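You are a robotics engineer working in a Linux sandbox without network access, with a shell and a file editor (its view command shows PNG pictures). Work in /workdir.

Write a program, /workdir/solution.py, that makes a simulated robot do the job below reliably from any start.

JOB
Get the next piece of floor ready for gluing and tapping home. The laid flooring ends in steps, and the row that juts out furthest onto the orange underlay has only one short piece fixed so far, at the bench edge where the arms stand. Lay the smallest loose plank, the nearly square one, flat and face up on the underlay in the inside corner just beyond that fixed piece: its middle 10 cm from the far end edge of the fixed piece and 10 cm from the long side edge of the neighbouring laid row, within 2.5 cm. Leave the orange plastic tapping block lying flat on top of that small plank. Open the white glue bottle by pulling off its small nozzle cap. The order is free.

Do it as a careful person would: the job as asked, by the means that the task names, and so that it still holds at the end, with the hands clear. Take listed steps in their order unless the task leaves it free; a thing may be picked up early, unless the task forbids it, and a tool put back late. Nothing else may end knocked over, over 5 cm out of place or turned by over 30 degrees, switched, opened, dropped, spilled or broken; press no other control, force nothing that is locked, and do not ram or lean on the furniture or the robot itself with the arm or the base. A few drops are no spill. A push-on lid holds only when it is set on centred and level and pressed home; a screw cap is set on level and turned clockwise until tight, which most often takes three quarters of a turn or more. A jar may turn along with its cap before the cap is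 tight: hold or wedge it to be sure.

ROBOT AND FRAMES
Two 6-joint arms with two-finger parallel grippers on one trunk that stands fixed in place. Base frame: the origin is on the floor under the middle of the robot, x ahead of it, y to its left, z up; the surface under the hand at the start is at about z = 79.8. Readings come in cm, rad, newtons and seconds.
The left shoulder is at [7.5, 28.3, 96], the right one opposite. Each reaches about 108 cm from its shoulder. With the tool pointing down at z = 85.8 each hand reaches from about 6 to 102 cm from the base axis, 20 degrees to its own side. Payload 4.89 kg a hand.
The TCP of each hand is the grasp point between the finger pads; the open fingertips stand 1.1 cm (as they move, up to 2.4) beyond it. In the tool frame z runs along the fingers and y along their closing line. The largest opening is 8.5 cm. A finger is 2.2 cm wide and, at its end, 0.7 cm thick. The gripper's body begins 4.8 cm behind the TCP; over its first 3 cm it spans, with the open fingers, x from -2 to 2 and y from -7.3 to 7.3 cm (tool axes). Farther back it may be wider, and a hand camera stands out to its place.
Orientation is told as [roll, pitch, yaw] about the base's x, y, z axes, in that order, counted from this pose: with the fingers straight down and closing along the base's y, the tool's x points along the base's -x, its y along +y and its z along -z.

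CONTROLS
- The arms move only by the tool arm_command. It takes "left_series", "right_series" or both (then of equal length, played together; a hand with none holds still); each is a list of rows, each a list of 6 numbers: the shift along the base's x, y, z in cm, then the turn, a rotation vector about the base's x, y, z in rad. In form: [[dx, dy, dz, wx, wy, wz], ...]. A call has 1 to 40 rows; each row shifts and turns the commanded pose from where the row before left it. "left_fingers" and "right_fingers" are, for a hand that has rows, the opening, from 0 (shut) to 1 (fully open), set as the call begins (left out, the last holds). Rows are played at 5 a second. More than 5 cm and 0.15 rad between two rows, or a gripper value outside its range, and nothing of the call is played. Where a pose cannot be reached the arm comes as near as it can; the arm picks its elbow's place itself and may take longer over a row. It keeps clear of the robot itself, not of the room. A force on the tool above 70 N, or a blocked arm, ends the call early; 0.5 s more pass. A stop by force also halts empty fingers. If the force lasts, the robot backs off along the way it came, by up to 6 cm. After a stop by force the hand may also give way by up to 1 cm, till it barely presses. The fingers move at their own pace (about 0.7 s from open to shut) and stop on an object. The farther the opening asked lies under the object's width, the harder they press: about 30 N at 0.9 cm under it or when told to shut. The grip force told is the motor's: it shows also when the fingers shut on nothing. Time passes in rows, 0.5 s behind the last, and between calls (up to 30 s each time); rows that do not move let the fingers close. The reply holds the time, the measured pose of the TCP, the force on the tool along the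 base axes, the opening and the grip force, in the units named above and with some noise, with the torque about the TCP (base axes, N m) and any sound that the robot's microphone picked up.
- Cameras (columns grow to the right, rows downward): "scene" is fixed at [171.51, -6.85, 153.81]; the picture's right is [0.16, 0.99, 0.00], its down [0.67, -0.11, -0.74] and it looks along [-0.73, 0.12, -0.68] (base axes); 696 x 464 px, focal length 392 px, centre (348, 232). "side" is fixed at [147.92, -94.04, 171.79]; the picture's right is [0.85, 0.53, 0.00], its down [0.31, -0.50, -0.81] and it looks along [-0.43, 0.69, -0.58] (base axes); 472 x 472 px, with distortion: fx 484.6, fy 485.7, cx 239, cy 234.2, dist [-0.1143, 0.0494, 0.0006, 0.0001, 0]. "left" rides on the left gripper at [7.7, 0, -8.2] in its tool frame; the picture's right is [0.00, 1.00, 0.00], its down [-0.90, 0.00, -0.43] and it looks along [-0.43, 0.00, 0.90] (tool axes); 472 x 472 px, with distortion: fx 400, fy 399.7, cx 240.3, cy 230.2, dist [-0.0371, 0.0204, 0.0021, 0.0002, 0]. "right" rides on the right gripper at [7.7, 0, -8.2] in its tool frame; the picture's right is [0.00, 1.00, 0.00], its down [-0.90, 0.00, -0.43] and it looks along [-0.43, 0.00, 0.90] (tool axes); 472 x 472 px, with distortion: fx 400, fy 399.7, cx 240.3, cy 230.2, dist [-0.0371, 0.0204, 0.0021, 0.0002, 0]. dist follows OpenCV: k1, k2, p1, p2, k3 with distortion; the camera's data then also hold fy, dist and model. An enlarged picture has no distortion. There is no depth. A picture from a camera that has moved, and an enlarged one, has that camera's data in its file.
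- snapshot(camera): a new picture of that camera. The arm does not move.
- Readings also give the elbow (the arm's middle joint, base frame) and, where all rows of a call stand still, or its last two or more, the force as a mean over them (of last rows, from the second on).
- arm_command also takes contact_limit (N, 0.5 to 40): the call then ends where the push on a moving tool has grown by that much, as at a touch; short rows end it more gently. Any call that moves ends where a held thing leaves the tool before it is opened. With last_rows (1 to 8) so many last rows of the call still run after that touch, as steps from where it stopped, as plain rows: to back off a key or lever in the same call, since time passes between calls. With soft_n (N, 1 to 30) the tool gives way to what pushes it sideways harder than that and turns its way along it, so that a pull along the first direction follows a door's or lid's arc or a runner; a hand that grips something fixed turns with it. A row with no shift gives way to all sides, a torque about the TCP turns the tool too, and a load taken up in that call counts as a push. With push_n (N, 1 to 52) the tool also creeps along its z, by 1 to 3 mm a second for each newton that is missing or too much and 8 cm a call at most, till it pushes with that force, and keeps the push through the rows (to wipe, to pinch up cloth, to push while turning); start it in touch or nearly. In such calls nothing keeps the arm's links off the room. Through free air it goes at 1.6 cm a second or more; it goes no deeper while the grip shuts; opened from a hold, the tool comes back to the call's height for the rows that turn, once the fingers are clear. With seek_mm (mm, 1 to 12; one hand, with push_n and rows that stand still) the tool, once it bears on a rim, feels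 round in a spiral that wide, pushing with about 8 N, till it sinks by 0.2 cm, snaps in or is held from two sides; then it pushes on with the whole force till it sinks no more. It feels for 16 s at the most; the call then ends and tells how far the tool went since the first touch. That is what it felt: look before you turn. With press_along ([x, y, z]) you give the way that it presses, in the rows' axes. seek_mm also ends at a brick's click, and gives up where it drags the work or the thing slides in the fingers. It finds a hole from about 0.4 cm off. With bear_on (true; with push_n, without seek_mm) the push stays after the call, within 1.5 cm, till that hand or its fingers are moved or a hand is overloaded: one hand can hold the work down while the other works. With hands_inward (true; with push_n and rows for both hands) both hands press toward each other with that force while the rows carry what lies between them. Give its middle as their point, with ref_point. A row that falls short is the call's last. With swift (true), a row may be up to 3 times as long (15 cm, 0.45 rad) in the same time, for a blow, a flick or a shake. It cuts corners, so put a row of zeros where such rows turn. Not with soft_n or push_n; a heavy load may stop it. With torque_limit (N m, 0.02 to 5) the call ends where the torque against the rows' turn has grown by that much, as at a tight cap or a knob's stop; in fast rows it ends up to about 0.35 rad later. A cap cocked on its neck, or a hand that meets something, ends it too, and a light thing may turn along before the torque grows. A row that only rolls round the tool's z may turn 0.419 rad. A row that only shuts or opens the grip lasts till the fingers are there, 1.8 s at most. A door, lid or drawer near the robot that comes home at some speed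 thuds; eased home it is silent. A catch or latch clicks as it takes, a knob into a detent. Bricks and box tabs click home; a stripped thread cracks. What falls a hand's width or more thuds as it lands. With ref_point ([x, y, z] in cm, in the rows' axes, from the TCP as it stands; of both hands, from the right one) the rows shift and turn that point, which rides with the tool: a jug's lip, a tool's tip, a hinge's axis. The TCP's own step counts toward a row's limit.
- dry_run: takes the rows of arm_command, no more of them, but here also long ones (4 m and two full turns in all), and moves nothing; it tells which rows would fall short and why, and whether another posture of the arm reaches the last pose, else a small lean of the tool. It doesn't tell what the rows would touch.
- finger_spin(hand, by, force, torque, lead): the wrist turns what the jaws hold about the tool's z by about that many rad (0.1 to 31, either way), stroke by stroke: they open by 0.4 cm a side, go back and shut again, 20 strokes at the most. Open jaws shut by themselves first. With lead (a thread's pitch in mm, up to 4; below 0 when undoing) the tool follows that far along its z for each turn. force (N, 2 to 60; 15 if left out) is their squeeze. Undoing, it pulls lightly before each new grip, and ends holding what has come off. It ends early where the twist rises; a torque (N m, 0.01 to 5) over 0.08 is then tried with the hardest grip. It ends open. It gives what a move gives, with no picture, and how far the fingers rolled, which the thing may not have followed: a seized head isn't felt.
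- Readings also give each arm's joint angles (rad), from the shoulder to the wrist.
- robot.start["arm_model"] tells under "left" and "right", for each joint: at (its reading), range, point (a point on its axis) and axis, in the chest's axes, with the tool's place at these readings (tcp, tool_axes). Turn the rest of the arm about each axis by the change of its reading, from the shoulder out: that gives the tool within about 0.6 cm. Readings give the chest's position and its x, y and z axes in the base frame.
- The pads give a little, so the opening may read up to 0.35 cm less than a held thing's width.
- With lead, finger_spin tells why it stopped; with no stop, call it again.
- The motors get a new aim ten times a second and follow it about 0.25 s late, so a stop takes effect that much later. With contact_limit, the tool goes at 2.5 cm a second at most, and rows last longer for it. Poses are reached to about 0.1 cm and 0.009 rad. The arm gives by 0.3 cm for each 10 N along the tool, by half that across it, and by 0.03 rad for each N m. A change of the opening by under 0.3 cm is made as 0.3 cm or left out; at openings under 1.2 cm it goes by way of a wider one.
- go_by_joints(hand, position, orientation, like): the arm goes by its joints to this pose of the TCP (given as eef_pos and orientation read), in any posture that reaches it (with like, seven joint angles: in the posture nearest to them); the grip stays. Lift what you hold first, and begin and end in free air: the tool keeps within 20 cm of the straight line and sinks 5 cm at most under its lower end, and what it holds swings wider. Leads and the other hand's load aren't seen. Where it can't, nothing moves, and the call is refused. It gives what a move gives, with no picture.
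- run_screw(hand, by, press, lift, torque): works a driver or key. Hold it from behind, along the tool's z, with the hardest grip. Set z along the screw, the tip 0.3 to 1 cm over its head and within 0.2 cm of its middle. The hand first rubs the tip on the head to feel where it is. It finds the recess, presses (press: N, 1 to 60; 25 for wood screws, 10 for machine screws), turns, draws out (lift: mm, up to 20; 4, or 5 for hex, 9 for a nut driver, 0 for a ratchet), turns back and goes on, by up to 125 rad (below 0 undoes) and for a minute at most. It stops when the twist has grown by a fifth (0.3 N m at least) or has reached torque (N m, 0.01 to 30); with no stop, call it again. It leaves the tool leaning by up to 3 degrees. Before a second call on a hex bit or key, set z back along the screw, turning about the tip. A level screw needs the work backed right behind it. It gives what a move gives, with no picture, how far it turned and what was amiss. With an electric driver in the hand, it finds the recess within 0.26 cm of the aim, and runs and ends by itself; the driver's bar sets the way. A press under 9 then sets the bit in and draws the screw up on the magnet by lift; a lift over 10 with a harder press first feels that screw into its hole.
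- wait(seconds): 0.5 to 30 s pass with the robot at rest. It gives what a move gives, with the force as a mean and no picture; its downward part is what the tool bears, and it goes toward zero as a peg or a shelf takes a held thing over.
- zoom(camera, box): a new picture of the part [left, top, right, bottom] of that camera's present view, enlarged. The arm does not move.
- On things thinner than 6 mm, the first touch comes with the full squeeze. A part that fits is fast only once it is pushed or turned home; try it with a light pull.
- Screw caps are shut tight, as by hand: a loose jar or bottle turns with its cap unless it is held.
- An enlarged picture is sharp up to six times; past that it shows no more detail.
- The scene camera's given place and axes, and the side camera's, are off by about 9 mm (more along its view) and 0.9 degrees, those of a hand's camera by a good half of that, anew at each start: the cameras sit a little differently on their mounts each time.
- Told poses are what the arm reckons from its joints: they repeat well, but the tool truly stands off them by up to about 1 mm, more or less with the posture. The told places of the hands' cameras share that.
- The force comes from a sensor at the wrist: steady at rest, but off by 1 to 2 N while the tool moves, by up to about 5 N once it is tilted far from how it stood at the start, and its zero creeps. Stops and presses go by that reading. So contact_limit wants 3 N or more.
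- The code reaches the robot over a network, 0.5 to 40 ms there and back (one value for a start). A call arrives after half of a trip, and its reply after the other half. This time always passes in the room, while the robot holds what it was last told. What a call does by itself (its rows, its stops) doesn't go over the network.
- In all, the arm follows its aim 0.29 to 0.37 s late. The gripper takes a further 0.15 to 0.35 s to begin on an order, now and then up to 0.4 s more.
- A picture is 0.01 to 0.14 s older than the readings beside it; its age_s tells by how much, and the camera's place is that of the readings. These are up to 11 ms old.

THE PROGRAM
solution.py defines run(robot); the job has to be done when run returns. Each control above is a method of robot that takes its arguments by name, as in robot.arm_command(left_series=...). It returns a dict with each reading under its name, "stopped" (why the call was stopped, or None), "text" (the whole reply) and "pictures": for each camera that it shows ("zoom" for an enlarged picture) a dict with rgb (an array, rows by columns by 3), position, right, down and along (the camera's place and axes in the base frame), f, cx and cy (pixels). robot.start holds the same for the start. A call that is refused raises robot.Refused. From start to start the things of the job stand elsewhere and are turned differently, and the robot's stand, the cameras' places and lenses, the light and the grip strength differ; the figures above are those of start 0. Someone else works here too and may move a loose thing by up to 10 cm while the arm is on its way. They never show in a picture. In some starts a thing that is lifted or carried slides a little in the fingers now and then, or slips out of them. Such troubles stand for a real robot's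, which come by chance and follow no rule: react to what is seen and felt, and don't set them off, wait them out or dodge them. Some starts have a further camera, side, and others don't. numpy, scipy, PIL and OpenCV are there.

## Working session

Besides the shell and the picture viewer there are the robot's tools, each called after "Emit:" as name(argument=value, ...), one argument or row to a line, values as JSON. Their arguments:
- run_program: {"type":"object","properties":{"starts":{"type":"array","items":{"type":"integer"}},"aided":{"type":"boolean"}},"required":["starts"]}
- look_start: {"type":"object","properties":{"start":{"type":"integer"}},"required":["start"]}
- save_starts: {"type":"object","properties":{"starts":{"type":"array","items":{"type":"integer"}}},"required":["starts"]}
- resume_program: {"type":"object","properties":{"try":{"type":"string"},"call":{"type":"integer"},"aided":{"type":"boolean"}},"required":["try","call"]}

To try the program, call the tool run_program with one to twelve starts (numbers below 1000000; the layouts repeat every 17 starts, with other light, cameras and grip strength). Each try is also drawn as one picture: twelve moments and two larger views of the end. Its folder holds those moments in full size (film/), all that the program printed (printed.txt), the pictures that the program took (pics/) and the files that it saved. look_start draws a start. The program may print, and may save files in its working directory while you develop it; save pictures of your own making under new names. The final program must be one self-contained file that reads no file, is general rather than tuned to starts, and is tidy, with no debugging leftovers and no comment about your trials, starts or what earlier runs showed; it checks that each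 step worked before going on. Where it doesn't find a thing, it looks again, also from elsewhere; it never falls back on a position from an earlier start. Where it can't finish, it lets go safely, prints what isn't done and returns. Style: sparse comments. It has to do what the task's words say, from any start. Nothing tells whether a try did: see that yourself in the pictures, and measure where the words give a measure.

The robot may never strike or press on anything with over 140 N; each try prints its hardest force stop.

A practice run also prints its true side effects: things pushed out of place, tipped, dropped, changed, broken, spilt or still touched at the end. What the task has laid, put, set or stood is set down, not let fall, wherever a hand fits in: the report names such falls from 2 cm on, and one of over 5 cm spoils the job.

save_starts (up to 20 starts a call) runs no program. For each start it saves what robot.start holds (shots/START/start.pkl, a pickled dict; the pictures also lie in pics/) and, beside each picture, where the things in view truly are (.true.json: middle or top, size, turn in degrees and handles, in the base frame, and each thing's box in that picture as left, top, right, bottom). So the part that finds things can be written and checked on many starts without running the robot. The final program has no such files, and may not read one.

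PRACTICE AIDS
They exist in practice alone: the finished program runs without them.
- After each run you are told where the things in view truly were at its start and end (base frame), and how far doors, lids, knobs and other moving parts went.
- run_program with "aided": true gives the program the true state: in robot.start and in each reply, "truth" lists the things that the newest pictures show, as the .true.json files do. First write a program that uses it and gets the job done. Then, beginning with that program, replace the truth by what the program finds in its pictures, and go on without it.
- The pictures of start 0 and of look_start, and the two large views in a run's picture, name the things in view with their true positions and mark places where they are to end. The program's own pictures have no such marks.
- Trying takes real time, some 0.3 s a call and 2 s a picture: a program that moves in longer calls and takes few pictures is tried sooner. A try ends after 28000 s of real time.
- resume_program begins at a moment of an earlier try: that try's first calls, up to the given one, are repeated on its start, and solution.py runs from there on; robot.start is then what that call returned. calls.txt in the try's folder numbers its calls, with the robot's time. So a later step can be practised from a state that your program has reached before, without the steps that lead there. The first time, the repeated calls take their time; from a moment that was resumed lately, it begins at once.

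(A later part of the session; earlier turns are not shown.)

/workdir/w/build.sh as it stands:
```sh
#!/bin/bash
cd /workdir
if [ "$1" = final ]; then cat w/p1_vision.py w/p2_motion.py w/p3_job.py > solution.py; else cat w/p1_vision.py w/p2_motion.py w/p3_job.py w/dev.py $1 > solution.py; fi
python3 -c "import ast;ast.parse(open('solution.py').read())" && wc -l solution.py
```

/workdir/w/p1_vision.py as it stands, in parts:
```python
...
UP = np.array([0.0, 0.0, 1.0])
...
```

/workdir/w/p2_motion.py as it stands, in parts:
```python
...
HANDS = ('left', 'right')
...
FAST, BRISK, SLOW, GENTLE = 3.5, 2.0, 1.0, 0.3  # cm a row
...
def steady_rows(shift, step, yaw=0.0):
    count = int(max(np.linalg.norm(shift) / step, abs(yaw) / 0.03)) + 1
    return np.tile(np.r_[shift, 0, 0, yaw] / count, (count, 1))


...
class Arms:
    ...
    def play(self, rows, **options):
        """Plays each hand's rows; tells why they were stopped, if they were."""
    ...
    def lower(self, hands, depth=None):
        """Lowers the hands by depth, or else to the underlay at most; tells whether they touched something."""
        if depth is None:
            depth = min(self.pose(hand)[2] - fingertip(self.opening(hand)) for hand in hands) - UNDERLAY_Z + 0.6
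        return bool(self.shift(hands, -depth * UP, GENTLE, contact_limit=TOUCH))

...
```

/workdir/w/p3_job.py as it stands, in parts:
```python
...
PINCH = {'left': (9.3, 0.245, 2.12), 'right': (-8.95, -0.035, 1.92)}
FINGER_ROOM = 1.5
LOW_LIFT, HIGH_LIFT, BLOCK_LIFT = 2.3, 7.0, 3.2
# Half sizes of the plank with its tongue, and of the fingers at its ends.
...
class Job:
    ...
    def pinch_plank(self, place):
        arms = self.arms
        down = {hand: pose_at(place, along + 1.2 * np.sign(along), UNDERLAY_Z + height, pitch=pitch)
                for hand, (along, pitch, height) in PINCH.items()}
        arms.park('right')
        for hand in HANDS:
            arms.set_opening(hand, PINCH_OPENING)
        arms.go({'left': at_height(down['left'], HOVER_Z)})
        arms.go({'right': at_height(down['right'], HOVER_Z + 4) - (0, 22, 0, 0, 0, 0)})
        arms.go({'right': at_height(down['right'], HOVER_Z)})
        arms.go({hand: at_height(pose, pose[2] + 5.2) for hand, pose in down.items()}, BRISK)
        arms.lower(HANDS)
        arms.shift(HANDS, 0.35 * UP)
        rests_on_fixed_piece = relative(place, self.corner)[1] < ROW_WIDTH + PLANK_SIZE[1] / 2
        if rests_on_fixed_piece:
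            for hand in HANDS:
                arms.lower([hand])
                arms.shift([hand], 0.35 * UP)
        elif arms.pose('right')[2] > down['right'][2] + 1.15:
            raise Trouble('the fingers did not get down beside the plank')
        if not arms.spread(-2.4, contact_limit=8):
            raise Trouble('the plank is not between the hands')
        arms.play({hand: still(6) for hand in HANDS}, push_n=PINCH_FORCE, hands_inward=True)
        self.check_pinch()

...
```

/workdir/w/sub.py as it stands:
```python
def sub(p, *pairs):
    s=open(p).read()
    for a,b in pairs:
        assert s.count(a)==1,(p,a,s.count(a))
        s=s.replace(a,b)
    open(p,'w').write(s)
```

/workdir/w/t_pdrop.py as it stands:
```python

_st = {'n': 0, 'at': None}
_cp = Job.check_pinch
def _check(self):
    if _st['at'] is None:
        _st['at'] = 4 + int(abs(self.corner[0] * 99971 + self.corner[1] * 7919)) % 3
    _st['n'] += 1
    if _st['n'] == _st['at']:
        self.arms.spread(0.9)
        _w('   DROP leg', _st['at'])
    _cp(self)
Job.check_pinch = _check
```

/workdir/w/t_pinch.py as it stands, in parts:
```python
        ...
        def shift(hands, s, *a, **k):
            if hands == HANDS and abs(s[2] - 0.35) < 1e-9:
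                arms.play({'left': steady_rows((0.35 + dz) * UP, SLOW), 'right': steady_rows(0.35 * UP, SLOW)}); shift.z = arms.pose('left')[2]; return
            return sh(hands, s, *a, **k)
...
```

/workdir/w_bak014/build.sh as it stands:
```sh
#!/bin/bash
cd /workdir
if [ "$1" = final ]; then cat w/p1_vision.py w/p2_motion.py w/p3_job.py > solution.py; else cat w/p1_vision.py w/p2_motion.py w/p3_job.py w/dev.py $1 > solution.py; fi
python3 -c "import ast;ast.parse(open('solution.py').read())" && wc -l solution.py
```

```bash
cd /workdir && PYTHONPATH=w python3 - <<'EOF'
from sub import sub
sub('w/p3_job.py',
 ("FINGER_ROOM = 1.5\n", "PINCH_RISE = {'left': 0.55, 'right': 0.35}  # from the ground; the left fingertips have to clear the plank's tongue\nFINGER_ROOM = 1.5\n"),
 ("        arms.lower(HANDS)\n        arms.shift(HANDS, 0.35 * UP)\n", "        arms.lower(HANDS)\n        arms.play({hand: steady_rows(PINCH_RISE[hand] * UP, SLOW) for hand in HANDS})\n"),
 ("                arms.shift([hand], 0.35 * UP)\n", "                arms.shift([hand], PINCH_RISE[hand] * UP)\n"))
EOF
grep -n "PINCH_RISE" w/p3_job.py; w/build.sh w/t_pdrop.py; cat w/lg.sh; cat w/span.py; cat w/margins.py | head -40; ls
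```

```text
9:PINCH_RISE = {'left': 0.55, 'right': 0.35}  # from the ground; the left fingertips have to clear the plank's tongue
116:        arms.play({hand: steady_rows(PINCH_RISE[hand] * UP, SLOW) for hand in HANDS})
121:                arms.shift([hand], PINCH_RISE[hand] * UP)
963 solution.py
#!/bin/bash
# lg.sh dir pattern before after
grep -m${5:-1} -B$3 -A$4 -E "$2" runs/$1/log.txt | sed -E 's/STOP stopped in row ([0-9]+) \((left|right) hand\).*/STOP\1\2/; s/ +/ /g; s/\[ /[/g' | cut -c1-190
import re,glob,sys,numpy as np
np.set_printoptions(precision=2,suppress=True,linewidth=180)
rows=[]
for d in sorted(sum([glob.glob(f'/workdir/runs/{p}_start*') for p in sys.argv[1:]],[])):
    L=[l for l in open(d+'/log.txt').read().split('\n') if re.match(r'\d+ t ',l) or 'DROP' in l]
    for i,l in enumerate(L):
        if 'hands_inward' in l and 'hands_inward' not in L[i-1]:
            def P(l): return [np.array([float(x) for x in q.split()]) for q in re.findall(r'\[([-\d. ]+)\]',l)]
            a=P(L[i-2]); v=P(l); j=i+1; seq=[]
            while 'contact' not in L[j] and 'DROP' not in L[j] and len(P(L[j]))==6: w=P(L[j]); seq.append((np.linalg.norm(w[0]-w[3]),min(w[2][0],-w[5][0]))); j+=1
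            if len(a)==6 and seq: rows.append((np.linalg.norm(v[0]-v[3]),a[0][2],v[0][2],a[3][2],v[3][2],v[1][1],min(v[2][0],-v[5][0]),*seq[-1],d[-12:]))
            break
rows.sort(key=lambda r:r[0]); print(len(rows)); print(np.histogram([r[0] for r in rows],np.arange(17.4,18.35,.1))[0])
for r in rows[:3]+rows[len(rows)//2:len(rows)//2+2]+rows[-14:]: print(np.array(r[:-1]),r[-1])
import re,glob,sys,numpy as np
np.set_printoptions(precision=2,suppress=True,linewidth=180)
G={'block':[],'bottle':[],'cap':[]}; SQ=[]; SP=[]; loc={}; moved=[]; neck=[]; CP=[]; ends=[]
for d in sorted(sum([glob.glob(f'/workdir/runs/{p}_start*') for p in sys.argv[1:]],[])):
    L=open(d+'/log.txt').read().split('\n'); looks=0; prevb=None
    for i,l in enumerate(L):
        m=re.search(r"\{'(left|right)_fingers': (0\.0|0\.62\d*)\}.* o([\d.]+)/([\d.]+)",l)
        if m and float(m[3])>.5: G['cap' if m[1]=='left' else 'block' if m[2]=='0.0' else 'bottle'].append((float(m[3]),float(m[4])))
        v=[np.array([float(x) for x in q.split()]) for q in re.findall(r'\[([-\d. ]+)\]',l)] if re.match(r'\d+ t ',l) else []
        if len(v)==6 and 81<v[0][2]<84.6 and 80<v[3][2]<84.6 and v[2][0]>6 and 'contact' not in l:
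            SQ.append(min(v[2][0],-v[5][0])); SP.append(np.linalg.norm(v[0]-v[3]))
        if 'neck fit' in l: neck.append(float(l.split()[-1]))
        if ' snapshot ' in l: looks+=1
        if '> locate' in l:
            n=l.split('locate')[1].split('[')[0].strip(); loc.setdefault(n,[]).append((looks,float(L[i-1].split()[-1]),d[-11:])); looks=0
        if '> mount' in l: looks=0
        if 'TRUTH tapping' in l:
            b=np.array([float(x) for x in re.search(r'\[(.*?)\]',l)[1].split()])
            if prevb is not None and abs(b[2]-81.3)<.2 and abs(prevb[2]-81.3)<.2 and np.linalg.norm(b[:2]-prevb[:2])>2: moved.append((prevb[:2],b[:4]))
            prevb=b
for k,v in G.items(): print(k,len(v),np.min(v,0),np.max(v,0))
print('squeeze',np.quantile(SQ,[0,.05,.5,1]),'span',min(SP),max(SP),'neck',min(neck))
for n,v in loc.items(): print(n,len(v),'looks',np.bincount([x[0] for x in v]),'score',np.quantile([x[1] for x in v],[0,.05,.5]),[x[2] for x in v if x[0]>2])
print(*[f'{a}->{b}' for a,b in moved],sep='; ')
pics
runs
shots
solution.py
start0
w
w_bak014
```

Emit:
run_program(
  starts=[80,81,82,83,84,1011],
)

```text
start 80: the program ran to its end; ended at 292 s after 156 calls; force stops 0; side effects: none; picture: runs/029_start80/film.png
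truly, at the start (base frame, cm): short plank middle [30.3, 11.2, 79.0], turned 180.0 degrees; next row top [89.8, -6.0, 78.3], turned -90.0 degrees; tapping block middle [52.7, -45.7, 81.3], turned -151.0 degrees; floor glue bottle middle [70.0, 12.8, 81.3], turned -73.0 degrees; full plank middle [65.5, 34.2, 82.0], turned -82.0 degrees; full plank middle [65.1, 33.3, 80.5], turned -83.0 degrees; full plank middle [64.7, 32.4, 79.0], turned -84.0 degrees; nozzle cap middle [80.7, 16.1, 81.3], turned -73.0 degrees
truly, at the end (base frame, cm): short plank middle [54.0, -5.4, 79.0], turned 179.0 degrees; next row top [89.8, -6.0, 78.3], turned -90.0 degrees; tapping block middle [54.1, -5.4, 81.3], turned -91.0 degrees; floor glue bottle middle [70.0, 12.7, 81.3], turned -73.0 degrees; full plank middle [65.5, 34.2, 82.0], turned -82.0 degrees; full plank middle [65.1, 33.3, 80.5], turned -83.0 degrees; full plank middle [64.7, 32.4, 79.0], turned -84.0 degrees
Trying to lay the small plank in the corner: the plank is not held.
Trying to leave the block on the plank: the fingers did not get down beside the block.
Done.

start 81: the program ran to its end; ended at 265 s after 140 calls; force stops 0; side effects: none; picture: runs/029_start81/film.png
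truly, at the start (base frame, cm): short plank middle [30.3, 16.3, 79.0], turned 180.0 degrees; next row top [89.8, -1.0, 78.3], turned -90.0 degrees; tapping block middle [31.2, -15.3, 81.3], turned 35.0 degrees; floor glue bottle middle [70.0, 17.8, 81.3], turned -73.0 degrees; full plank middle [65.5, 39.2, 82.0], turned -82.0 degrees; full plank middle [65.1, 38.3, 80.5], turned -83.0 degrees; full plank middle [64.7, 37.4, 79.0], turned -83.0 degrees; nozzle cap middle [80.7, 21.1, 81.3], turned -73.0 degrees
truly, at the end (base frame, cm): short plank middle [53.9, 0.4, 79.0], turned -179.0 degrees; next row top [89.8, -1.0, 78.3], turned -90.0 degrees; tapping block middle [53.6, 0.6, 81.3], turned 91.0 degrees; floor glue bottle middle [70.0, 17.9, 81.3], turned -73.0 degrees; full plank middle [65.5, 39.2, 82.0], turned -82.0 degrees; full plank middle [65.1, 38.3, 80.5], turned -83.0 degrees; full plank middle [64.7, 37.4, 79.0], turned -83.0 degrees
Trying to lay the small plank in the corner: the plank is not held.
Done.

start 82: the program ran to its end; ended at 259 s after 140 calls; force stops 0; side effects: none; picture: runs/029_start82/film.png
truly, at the start (base frame, cm): short plank middle [30.3, 11.3, 79.0], turned 180.0 degrees; next row top [89.8, -6.0, 78.3], turned -90.0 degrees; tapping block middle [27.5, -21.0, 81.3], turned 134.0 degrees; floor glue bottle middle [70.0, 12.8, 81.3], turned -73.0 degrees; full plank middle [65.5, 34.2, 82.0], turned -82.0 degrees; full plank middle [65.1, 33.3, 80.5], turned -83.0 degrees; full plank middle [64.7, 32.4, 79.0], turned -83.0 degrees; nozzle cap middle [80.7, 16.1, 81.3], turned -73.0 degrees
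truly, at the end (base frame, cm): short plank middle [54.1, -5.2, 79.0], turned 179.0 degrees; next row top [89.8, -6.0, 78.3], turned -90.0 degrees; tapping block middle [53.9, -5.2, 81.3], turned 89.0 degrees; floor glue bottle middle [70.1, 12.8, 81.3], turned -73.0 degrees; full plank middle [65.5, 34.2, 82.0], turned -82.0 degrees; full plank middle [65.1, 33.3, 80.5], turned -83.0 degrees; full plank middle [64.7, 32.4, 79.0], turned -83.0 degrees
Trying to lay the small plank in the corner: the plank is not held.
Done.

start 83: the program ran to its end; ended at 257 s after 136 calls; force stops 0; side effects: none; picture: runs/029_start83/film.png
truly, at the start (base frame, cm): short plank middle [30.3, 11.2, 79.0], turned 180.0 degrees; next row top [89.8, -6.0, 78.3], turned -90.0 degrees; tapping block middle [28.3, -10.7, 81.3], turned 125.0 degrees; floor glue bottle middle [70.0, 12.8, 81.3], turned -73.0 degrees; full plank middle [65.5, 34.2, 82.0], turned -82.0 degrees; full plank middle [65.1, 33.3, 80.5], turned -83.0 degrees; full plank middle [64.7, 32.4, 79.0], turned -84.0 degrees
truly, at the end (base frame, cm): short plank middle [53.9, -5.4, 79.0], turned 179.0 degrees; next row top [89.8, -6.0, 78.3], turned -90.0 degrees; tapping block middle [53.4, -5.4, 81.3], turned 89.0 degrees; floor glue bottle middle [70.1, 12.8, 81.3], turned -73.0 degrees; full plank middle [65.5, 34.2, 82.0], turned -82.0 degrees; full plank middle [65.1, 33.3, 80.5], turned -83.0 degrees; full plank middle [64.7, 32.4, 79.0], turned -84.0 degrees
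Trying to lay the small plank in the corner: the plank is not held.
Done.

start 84: the program ran to its end; ended at 274 s after 141 calls; force stops 0; side effects: none; picture: runs/029_start84/film.png
truly, at the start (base frame, cm): short plank middle [35.3, 11.2, 79.0], turned 180.0 degrees; next row top [94.8, -6.0, 78.3], turned -90.0 degrees; tapping block middle [46.5, -41.3, 81.3], turned 172.0 degrees; floor glue bottle middle [75.0, 12.8, 81.3], turned -73.0 degrees; full plank middle [70.5, 34.2, 82.0], turned -82.0 degrees; full plank middle [70.1, 33.3, 80.5], turned -83.0 degrees; full plank middle [69.7, 32.4, 79.0], turned -84.0 degrees; nozzle cap middle [85.7, 16.1, 81.3], turned -73.0 degrees
truly, at the end (base frame, cm): short plank middle [59.0, -5.4, 79.0], turned 179.0 degrees; next row top [94.8, -6.0, 78.3], turned -90.0 degrees; tapping block middle [58.6, -5.6, 81.3], turned 90.0 degrees; floor glue bottle middle [75.0, 12.8, 81.3], turned -73.0 degrees; full plank middle [70.5, 34.2, 82.0], turned -82.0 degrees; full plank middle [70.1, 33.3, 80.5], turned -83.0 degrees; full plank middle [69.7, 32.4, 79.0], turned -84.0 degrees
Trying to lay the small plank in the corner: the plank is not held.
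Done.

start 1011: the program ran to its end; ended at 267 s after 140 calls; force stops 0; side effects: none; picture: runs/029_start1011/film.png
truly, at the start (base frame, cm): short plank middle [30.3, 11.2, 79.0], turned 180.0 degrees; next row top [89.8, -6.0, 78.3], turned -90.0 degrees; tapping block middle [46.1, -50.3, 81.3], turned 157.0 degrees; floor glue bottle middle [70.0, 12.8, 81.3], turned -73.0 degrees; full plank middle [65.5, 34.2, 82.0], turned -82.0 degrees; full plank middle [65.1, 33.3, 80.5], turned -83.0 degrees; full plank middle [64.7, 32.4, 79.0], turned -84.0 degrees; nozzle cap middle [80.7, 16.1, 81.3], turned -73.0 degrees; claw hammer middle [100.9, 1.2, 79.7], turned 155.0 degrees
truly, at the end (base frame, cm): short plank middle [53.9, -4.8, 79.0], turned -179.0 degrees; next row top [89.8, -6.0, 78.3], turned -90.0 degrees; tapping block middle [53.8, -4.8, 81.3], turned 91.0 degrees; floor glue bottle middle [70.1, 12.6, 81.3], turned -73.0 degrees; full plank middle [65.5, 34.2, 82.0], turned -82.0 degrees; full plank middle [65.1, 33.3, 80.5], turned -83.0 degrees; full plank middle [64.7, 32.4, 79.0], turned -84.0 degrees
Trying to lay the small plank in the corner: the plank is not held.
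Done.
```

```bash
cd /workdir && python3 w/span.py 029; w/build.sh final; awk 'length>120{print FILENAME": "FNR}' solution.py; python3 -m pyflakes solution.py 2>&1 | head; grep -n -i -E "truth|open\(|debug|_log" solution.py; python3 - <<'EOF'
import ast,re
s=open('/workdir/solution.py').read()
t=ast.parse(s)
names=set()
for n in ast.walk(t):
    if isinstance(n,(ast.FunctionDef,ast.ClassDef)): names.add(n.name)
    if isinstance(n,ast.Name) and isinstance(n.ctx,ast.Store): names.add(n.id)
print([n for n in names if len(re.findall(r'\b'+n+r'\b',s))<2])
EOF
```

```text
6
[0 3 3 0 0 0 0 0 0]
[17.57 80.99 81.15 80.59 80.57  0.22 19.5  17.84 -0.3 ] /029_start83
[17.57 80.99 81.21 80.62 80.62  0.23 19.9  17.85 -0.9 ] /029_start80
[17.58 80.95 81.14 80.55 80.6   0.23 19.8  17.94 -0.2 ] /029_start82
[17.61 80.96 81.18 80.53 80.55  0.22 19.2  18.06 -0.6 ] /029_start84
[17.64 80.92 81.15 80.58 80.57  0.22 19.9  18.03  0.1 ] /029_start81
[17.57 80.99 81.15 80.59 80.57  0.22 19.5  17.84 -0.3 ] /029_start83
[17.57 80.99 81.21 80.62 80.62  0.23 19.9  17.85 -0.9 ] /029_start80
[17.58 80.95 81.14 80.55 80.6   0.23 19.8  17.94 -0.2 ] /029_start82
[17.61 80.96 81.18 80.53 80.55  0.22 19.2  18.06 -0.6 ] /029_start84
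[17.64 80.92 81.15 80.58 80.57  0.22 19.9  18.03  0.1 ] /029_start81
[17.65 80.94 81.14 80.56 80.55  0.22 19.7  18.02 -0.5 ] 29_start1011
888 solution.py
python3.13: No module named pyflakes
['run']
```

Emit:
run_program(
  starts=[2001,2002,2003,2004,2005,2006,2007,2008,2009,2010,2011,2012],
)

```text
start 2001: the program ran to its end; ended at 253 s after 133 calls; force stops 0; side effects: none; picture: runs/030_start2001/film.png
truly, at the start (base frame, cm): short plank middle [30.3, 11.3, 79.0], turned 180.0 degrees; next row top [89.8, -6.0, 78.3], turned -90.0 degrees; tapping block middle [52.7, -45.7, 81.3], turned -150.0 degrees; floor glue bottle middle [70.0, 12.8, 81.3], turned -73.0 degrees; full plank middle [65.5, 34.2, 82.0], turned -82.0 degrees; full plank middle [65.1, 33.3, 80.5], turned -83.0 degrees; full plank middle [64.7, 32.4, 79.0], turned -83.0 degrees; nozzle cap middle [80.7, 16.1, 81.3], turned -73.0 degrees
truly, at the end (base frame, cm): short plank middle [53.9, -5.3, 79.0], turned 179.0 degrees; next row top [89.8, -6.0, 78.3], turned -90.0 degrees; tapping block middle [53.3, -5.5, 81.3], turned -91.0 degrees; floor glue bottle middle [70.0, 12.8, 81.3], turned -73.0 degrees; full plank middle [65.5, 34.2, 82.0], turned -82.0 degrees; full plank middle [65.1, 33.3, 80.5], turned -83.0 degrees; full plank middle [64.7, 32.4, 79.0], turned -83.0 degrees
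Trying to leave the block on the plank: a move was cut short: stopped in row 8 (right hand): the held thing left the tool; the commanded pose is now the measured one.
Done.

start 2002: the program ran to its end; ended at 225 s after 115 calls; force stops 0; side effects: none; picture: runs/030_start2002/film.png
truly, at the start (base frame, cm): short plank middle [30.3, 16.2, 79.0], turned 180.0 degrees; next row top [89.8, -1.0, 78.3], turned -90.0 degrees; tapping block middle [31.2, -15.3, 81.3], turned 35.0 degrees; floor glue bottle middle [70.0, 17.8, 81.3], turned -73.0 degrees; full plank middle [65.5, 39.2, 82.0], turned -82.0 degrees; full plank middle [65.1, 38.3, 80.5], turned -83.0 degrees; full plank middle [64.7, 37.4, 79.0], turned -84.0 degrees; nozzle cap middle [80.7, 21.1, 81.3], turned -73.0 degrees; cut plank middle [96.0, -7.2, 80.0], turned -102.0 degrees
truly, at the end (base frame, cm): short plank middle [53.9, -0.4, 79.0], turned 179.0 degrees; next row top [89.8, -1.0, 78.3], turned -90.0 degrees; tapping block middle [53.8, -0.4, 81.3], turned 89.0 degrees; floor glue bottle middle [70.1, 17.7, 81.3], turned -73.0 degrees; full plank middle [65.5, 39.2, 82.0], turned -82.0 degrees; full plank middle [65.1, 38.3, 80.5], turned -83.0 degrees; full plank middle [64.7, 37.4, 79.0], turned -84.0 degrees
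Done.

start 2003: the program ran to its end; ended at 219 s after 115 calls; force stops 0; side effects: none; picture: runs/030_start2003/film.png
truly, at the start (base frame, cm): short plank middle [30.3, 11.3, 79.0], turned 180.0 degrees; next row top [89.8, -6.0, 78.3], turned -90.0 degrees; tapping block middle [27.5, -21.0, 81.3], turned 134.0 degrees; floor glue bottle middle [70.0, 12.8, 81.3], turned -73.0 degrees; full plank middle [65.5, 34.2, 82.0], turned -82.0 degrees; full plank middle [65.1, 33.3, 80.5], turned -83.0 degrees; full plank middle [64.7, 32.4, 79.0], turned -83.0 degrees; nozzle cap middle [80.7, 16.1, 81.3], turned -73.0 degrees
truly, at the end (base frame, cm): short plank middle [53.9, -5.3, 79.0], turned 179.0 degrees; next row top [89.8, -6.0, 78.3], turned -90.0 degrees; tapping block middle [53.6, -5.4, 81.3], turned 87.0 degrees; floor glue bottle middle [70.0, 12.8, 81.3], turned -73.0 degrees; full plank middle [65.5, 34.2, 82.0], turned -82.0 degrees; full plank middle [65.1, 33.3, 80.5], turned -83.0 degrees; full plank middle [64.7, 32.4, 79.0], turned -83.0 degrees
Done.

start 2004: the program ran to its end; ended at 217 s after 116 calls; force stops 0; side effects: none; picture: runs/030_start2004/film.png
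truly, at the start (base frame, cm): short plank middle [30.3, 11.2, 79.0], turned 180.0 degrees; next row top [89.8, -6.0, 78.3], turned -90.0 degrees; tapping block middle [28.3, -10.7, 81.3], turned 125.0 degrees; floor glue bottle middle [70.0, 12.8, 81.3], turned -73.0 degrees; full plank middle [65.5, 34.2, 82.0], turned -82.0 degrees; full plank middle [65.1, 33.3, 80.5], turned -83.0 degrees; full plank middle [64.7, 32.4, 79.0], turned -84.0 degrees; nozzle cap middle [80.7, 16.1, 81.3], turned -73.0 degrees
truly, at the end (base frame, cm): short plank middle [54.1, -5.4, 79.0], turned 179.0 degrees; next row top [89.8, -6.0, 78.3], turned -90.0 degrees; tapping block middle [53.5, -5.5, 81.3], turned 89.0 degrees; floor glue bottle middle [70.1, 12.8, 81.3], turned -73.0 degrees; full plank middle [65.5, 34.2, 82.0], turned -82.0 degrees; full plank middle [65.1, 33.3, 80.5], turned -83.0 degrees; full plank middle [64.7, 32.4, 79.0], turned -84.0 degrees
Done.

start 2005: the program ran to its end; ended at 318 s after 166 calls; force stops 0; side effects: none; picture: runs/030_start2005/film.png
truly, at the start (base frame, cm): short plank middle [35.3, 11.2, 79.0], turned 180.0 degrees; next row top [94.8, -6.0, 78.3], turned -90.0 degrees; tapping block middle [46.5, -41.3, 81.3], turned 172.0 degrees; floor glue bottle middle [75.0, 12.8, 81.3], turned -73.0 degrees; full plank middle [70.5, 34.2, 82.0], turned -82.0 degrees; full plank middle [70.1, 33.3, 80.5], turned -83.0 degrees; full plank middle [69.7, 32.4, 79.0], turned -84.0 degrees; nozzle cap middle [85.7, 16.1, 81.3], turned -73.0 degrees
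truly, at the end (base frame, cm): short plank middle [58.9, -4.8, 79.0], turned -179.0 degrees; next row top [94.8, -6.0, 78.3], turned -90.0 degrees; tapping block middle [58.5, -4.6, 81.3], turned 91.0 degrees; floor glue bottle middle [75.0, 12.9, 81.3], turned -73.0 degrees; full plank middle [70.5, 34.2, 82.0], turned -82.0 degrees; full plank middle [70.1, 33.3, 80.5], turned -83.0 degrees; full plank middle [69.7, 32.4, 79.0], turned -84.0 degrees
Trying to leave the block on the plank: the tapping block is not held.
Trying to leave the block on the plank: the fingers did not get down beside the block.
Trying to leave the block on the plank: a move was cut short: stopped in row 6 (right hand): the held thing left the tool; the commanded pose is now the measured one.
Done.

start 2006: the program ran to its end; ended at 226 s after 116 calls; force stops 0; side effects: none; picture: runs/030_start2006/film.png
truly, at the start (base frame, cm): short plank middle [35.3, 21.2, 79.0], turned 180.0 degrees; next row top [94.8, 4.0, 78.3], turned -90.0 degrees; tapping block middle [42.6, -5.3, 81.3], turned -137.0 degrees; floor glue bottle middle [75.0, 22.8, 81.3], turned -73.0 degrees; full plank middle [70.5, 44.2, 82.0], turned -82.0 degrees; full plank middle [70.1, 43.3, 80.5], turned -83.0 degrees; full plank middle [69.7, 42.4, 79.0], turned -84.0 degrees; nozzle cap middle [85.7, 26.1, 81.3], turned -73.0 degrees
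truly, at the end (base frame, cm): short plank middle [59.2, 4.6, 79.0], turned 179.0 degrees; next row top [94.8, 4.0, 78.3], turned -90.0 degrees; tapping block middle [59.0, 4.5, 81.3], turned -92.0 degrees; floor glue bottle middle [75.1, 22.7, 81.3], turned -73.0 degrees; full plank middle [70.5, 44.2, 82.0], turned -82.0 degrees; full plank middle [70.1, 43.3, 80.5], turned -83.0 degrees; full plank middle [69.7, 42.4, 79.0], turned -84.0 degrees
Done.

start 2007: the program ran to its end; ended at 254 s after 132 calls; force stops 0; side effects: none; picture: runs/030_start2007/film.png
truly, at the start (base frame, cm): short plank middle [35.3, 16.2, 79.0], turned 180.0 degrees; next row top [94.8, -1.0, 78.3], turned -90.0 degrees; tapping block middle [45.6, -15.6, 81.3], turned -119.0 degrees; floor glue bottle middle [75.0, 17.8, 81.3], turned -73.0 degrees; full plank middle [70.5, 39.2, 82.0], turned -82.0 degrees; full plank middle [70.1, 38.3, 80.5], turned -83.0 degrees; full plank middle [69.7, 37.4, 79.0], turned -84.0 degrees; nozzle cap middle [85.7, 21.1, 81.3], turned -73.0 degrees
truly, at the end (base frame, cm): short plank middle [59.0, 0.1, 79.0], turned -180.0 degrees; next row top [94.8, -1.0, 78.3], turned -90.0 degrees; tapping block middle [58.6, 0.2, 81.3], turned -90.0 degrees; floor glue bottle middle [75.0, 17.9, 81.3], turned -73.0 degrees; full plank middle [70.5, 39.2, 82.0], turned -82.0 degrees; full plank middle [70.1, 38.3, 80.5], turned -83.0 degrees; full plank middle [69.7, 37.4, 79.0], turned -84.0 degrees
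Trying to leave the block on the plank: the fingers did not get down beside the block.
Done.

start 2008: the program ran to its end; ended at 267 s after 133 calls; force stops 0; side effects: none; picture: runs/030_start2008/film.png
truly, at the start (base frame, cm): short plank middle [30.3, 21.2, 79.0], turned 180.0 degrees; next row top [89.8, 4.0, 78.3], turned -90.0 degrees; tapping block middle [35.1, -0.1, 81.3], turned -178.0 degrees; floor glue bottle middle [70.0, 22.8, 81.3], turned -73.0 degrees; full plank middle [65.5, 44.2, 82.0], turned -82.0 degrees; full plank middle [65.1, 43.3, 80.5], turned -83.0 degrees; full plank middle [64.7, 42.4, 79.0], turned -84.0 degrees; nozzle cap middle [80.7, 26.1, 81.3], turned -73.0 degrees
truly, at the end (base frame, cm): short plank middle [53.9, 4.5, 79.0], turned 179.0 degrees; next row top [89.8, 4.0, 78.3], turned -90.0 degrees; tapping block middle [53.7, 4.7, 81.3], turned -91.0 degrees; floor glue bottle middle [70.1, 22.8, 81.3], turned -73.0 degrees; full plank middle [65.5, 44.2, 82.0], turned -82.0 degrees; full plank middle [65.1, 43.3, 80.5], turned -83.0 degrees; full plank middle [64.7, 42.4, 79.0], turned -84.0 degrees
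Done.

start 2009: the program ran to its end; ended at 324 s after 170 calls; force stops 0; side effects: none; picture: runs/030_start2009/film.png
truly, at the start (base frame, cm): short plank middle [30.3, 21.2, 79.0], turned 180.0 degrees; next row top [89.8, 4.0, 78.3], turned -90.0 degrees; tapping block middle [33.3, 3.1, 81.3], turned 172.0 degrees; floor glue bottle middle [70.0, 22.8, 81.3], turned -73.0 degrees; full plank middle [65.5, 44.2, 82.0], turned -82.0 degrees; full plank middle [65.1, 43.3, 80.5], turned -83.0 degrees; full plank middle [64.7, 42.4, 79.0], turned -84.0 degrees; nozzle cap middle [80.7, 26.1, 81.3], turned -73.0 degrees
truly, at the end (base frame, cm): short plank middle [54.2, 4.6, 79.0], turned 179.0 degrees; next row top [89.8, 4.0, 78.3], turned -90.0 degrees; tapping block middle [54.0, 4.6, 81.3], turned 88.0 degrees; floor glue bottle middle [70.1, 22.8, 81.3], turned -73.0 degrees; full plank middle [65.5, 44.2, 82.0], turned -82.0 degrees; full plank middle [65.1, 43.3, 80.5], turned -83.0 degrees; full plank middle [64.7, 42.4, 79.0], turned -84.0 degrees
Trying to lay the small plank in the corner: the fingers did not get down beside the block.
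Trying to lay the small plank in the corner: a move was cut short: stopped in row 4 (right hand): the held thing left the tool; the commanded pose is now the measured one.
Trying to leave the block on the plank: a move was cut short: stopped in row 5 (right hand): the held thing left the tool; the commanded pose is now the measured one.
Done.

start 2010: the program ran to its end; ended at 216 s after 115 calls; force stops 0; side effects: none; picture: runs/030_start2010/film.png
truly, at the start (base frame, cm): short plank middle [30.3, 16.2, 79.0], turned 180.0 degrees; next row top [89.8, -1.0, 78.3], turned -90.0 degrees; tapping block middle [31.0, -14.3, 81.3], turned -135.0 degrees; floor glue bottle middle [70.0, 17.8, 81.3], turned -73.0 degrees; full plank middle [65.5, 39.2, 82.0], turned -82.0 degrees; full plank middle [65.1, 38.3, 80.5], turned -83.0 degrees; full plank middle [64.7, 37.4, 79.0], turned -84.0 degrees; nozzle cap middle [80.7, 21.1, 81.3], turned -73.0 degrees; cut plank middle [96.0, -7.2, 80.0], turned -102.0 degrees
truly, at the end (base frame, cm): short plank middle [53.9, -0.4, 79.0], turned 179.0 degrees; next row top [89.8, -1.0, 78.3], turned -90.0 degrees; tapping block middle [53.7, -0.2, 81.3], turned -91.0 degrees; floor glue bottle middle [70.0, 17.9, 81.3], turned -73.0 degrees; full plank middle [65.5, 39.2, 82.0], turned -82.0 degrees; full plank middle [65.1, 38.3, 80.5], turned -83.0 degrees; full plank middle [64.7, 37.4, 79.0], turned -84.0 degrees
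Done.

start 2011: the program ran to its end; ended at 249 s after 131 calls; force stops 0; side effects: none; picture: runs/030_start2011/film.png
truly, at the start (base frame, cm): short plank middle [30.3, 16.3, 79.0], turned 180.0 degrees; next row top [89.8, -1.0, 78.3], turned -90.0 degrees; tapping block middle [44.3, -40.9, 81.3], turned 3.0 degrees; floor glue bottle middle [70.0, 17.8, 81.3], turned -73.0 degrees; full plank middle [65.5, 39.2, 82.0], turned -82.0 degrees; full plank middle [65.1, 38.3, 80.5], turned -83.0 degrees; full plank middle [64.7, 37.4, 79.0], turned -83.0 degrees; nozzle cap middle [80.7, 21.1, 81.3], turned -73.0 degrees
truly, at the end (base frame, cm): short plank middle [53.9, -0.3, 79.0], turned 179.0 degrees; next row top [89.8, -1.0, 78.3], turned -90.0 degrees; tapping block middle [53.3, -0.6, 81.3], turned 89.0 degrees; floor glue bottle middle [70.1, 17.8, 81.3], turned -73.0 degrees; full plank middle [65.5, 39.2, 82.0], turned -82.0 degrees; full plank middle [65.1, 38.3, 80.5], turned -83.0 degrees; full plank middle [64.7, 37.4, 79.0], turned -83.0 degrees
Trying to leave the block on the plank: the fingers did not get down beside the block.
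Done.

start 2012: the program ran to its end; ended at 262 s after 136 calls; force stops 0; side effects: none; picture: runs/030_start2012/film.png
truly, at the start (base frame, cm): short plank middle [30.3, 21.2, 79.0], turned 180.0 degrees; next row top [89.8, 4.0, 78.3], turned -90.0 degrees; tapping block middle [35.9, -27.3, 81.3], turned -38.0 degrees; floor glue bottle middle [70.0, 22.8, 81.3], turned -73.0 degrees; full plank middle [65.5, 44.2, 82.0], turned -82.0 degrees; full plank middle [65.1, 43.3, 80.5], turned -83.0 degrees; full plank middle [64.7, 42.4, 79.0], turned -84.0 degrees; nozzle cap middle [80.7, 26.1, 81.3], turned -73.0 degrees
truly, at the end (base frame, cm): short plank middle [54.0, 4.6, 79.0], turned 179.0 degrees; next row top [89.8, 4.0, 78.3], turned -90.0 degrees; tapping block middle [53.8, 4.7, 81.3], turned -91.0 degrees; floor glue bottle middle [70.0, 22.9, 81.3], turned -73.0 degrees; full plank middle [65.5, 44.2, 82.0], turned -82.0 degrees; full plank middle [65.1, 43.3, 80.5], turned -83.0 degrees; full plank middle [64.7, 42.4, 79.0], turned -84.0 degrees
Trying to leave the block on the plank: a move was cut short: stopped in row 10 (right hand): the held thing left the tool; the commanded pose is now the measured one.
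Done.
```

```bash
cd /workdir && cp solution.py w/final_030.py && cat w/tile.py && F=$(for d in runs/030_start*; do ls $d/pics/*_left.png | tail -2 | head -1; done); echo $F; python3 w/tile.py w/t.png 4 300 $F; F=$(for d in runs/030_start*; do ls $d/pics/*_left.png | tail -1; done); python3 w/tile.py w/t2.png 4 300 $F; ls runs/030_start2001 runs/030_start2001/pics runs/030_start2001/film
```

```text
import sys, cv2, numpy as np
out=sys.argv[1]; n=int(sys.argv[2]); sz=int(sys.argv[3])
ims=[]
for f in sys.argv[4:]:
    im=cv2.imread(f); s=sz/max(im.shape[:2])
    im=cv2.resize(im,None,fx=s,fy=s,interpolation=cv2.INTER_CUBIC if s>1 else cv2.INTER_AREA)
    cv2.putText(im,f[-34:],(4,14),0,0.45,(0,255,0),1)
    ims.append(im)
H=max(i.shape[0] for i in ims); W=max(i.shape[1] for i in ims)
ims=[cv2.copyMakeBorder(i,0,H-i.shape[0],0,W-i.shape[1],0) for i in ims]
while len(ims)%n: ims.append(ims[0]*0)
cv2.imwrite(out,np.vstack([np.hstack(ims[i:i+n]) for i in range(0,len(ims),n)]))
runs/030_start2001/pics/158_left.png runs/030_start2002/pics/138_left.png runs/030_start2003/pics/137_left.png runs/030_start2004/pics/136_left.png runs/030_start2005/pics/194_left.png runs/030_start2006/pics/139_left.png runs/030_start2007/pics/157_left.png runs/030_start2008/pics/158_left.png runs/030_start2009/pics/199_left.png runs/030_start2010/pics/136_left.png runs/030_start2011/pics/156_left.png runs/030_start2012/pics/162_left.png
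runs/030_start2001:
calls.txt
film
film.png
pics
printed.txt
solution.py

runs/030_start2001/film:
00_0s.png
01_25s.png
02_42s.png
03_54s.png
04_73s.png
05_91s.png
06_109s.png
07_132s.png
08_158s.png
09_178s.png
10_214s.png
11_253s.png

runs/030_start2001/pics:
000_left.json
000_left.png
000_right.json
000_right.png
000_scene.json
000_scene.png
000_side.json
000_side.png
002_left.json
002_left.png
003_right.json
003_right.png
006_left.json
006_left.png
007_right.json
007_right.png
009_left.json
009_left.png
010_right.json
010_right.png
015_left.json
015_left.png
019_left.json
019_left.png
054_left.json
054_left.png
067_left.json
067_left.png
072_right.json
072_right.png
090_left.json
090_left.png
095_right.json
095_right.png
113_left.json
113_left.png
118_right.json
118_right.png
122_left.json
122_left.png
131_left.json
131_left.png
149_left.json
149_left.png
153_right.json
153_right.png
158_left.json
158_left.png
161_left.json
161_left.png
```

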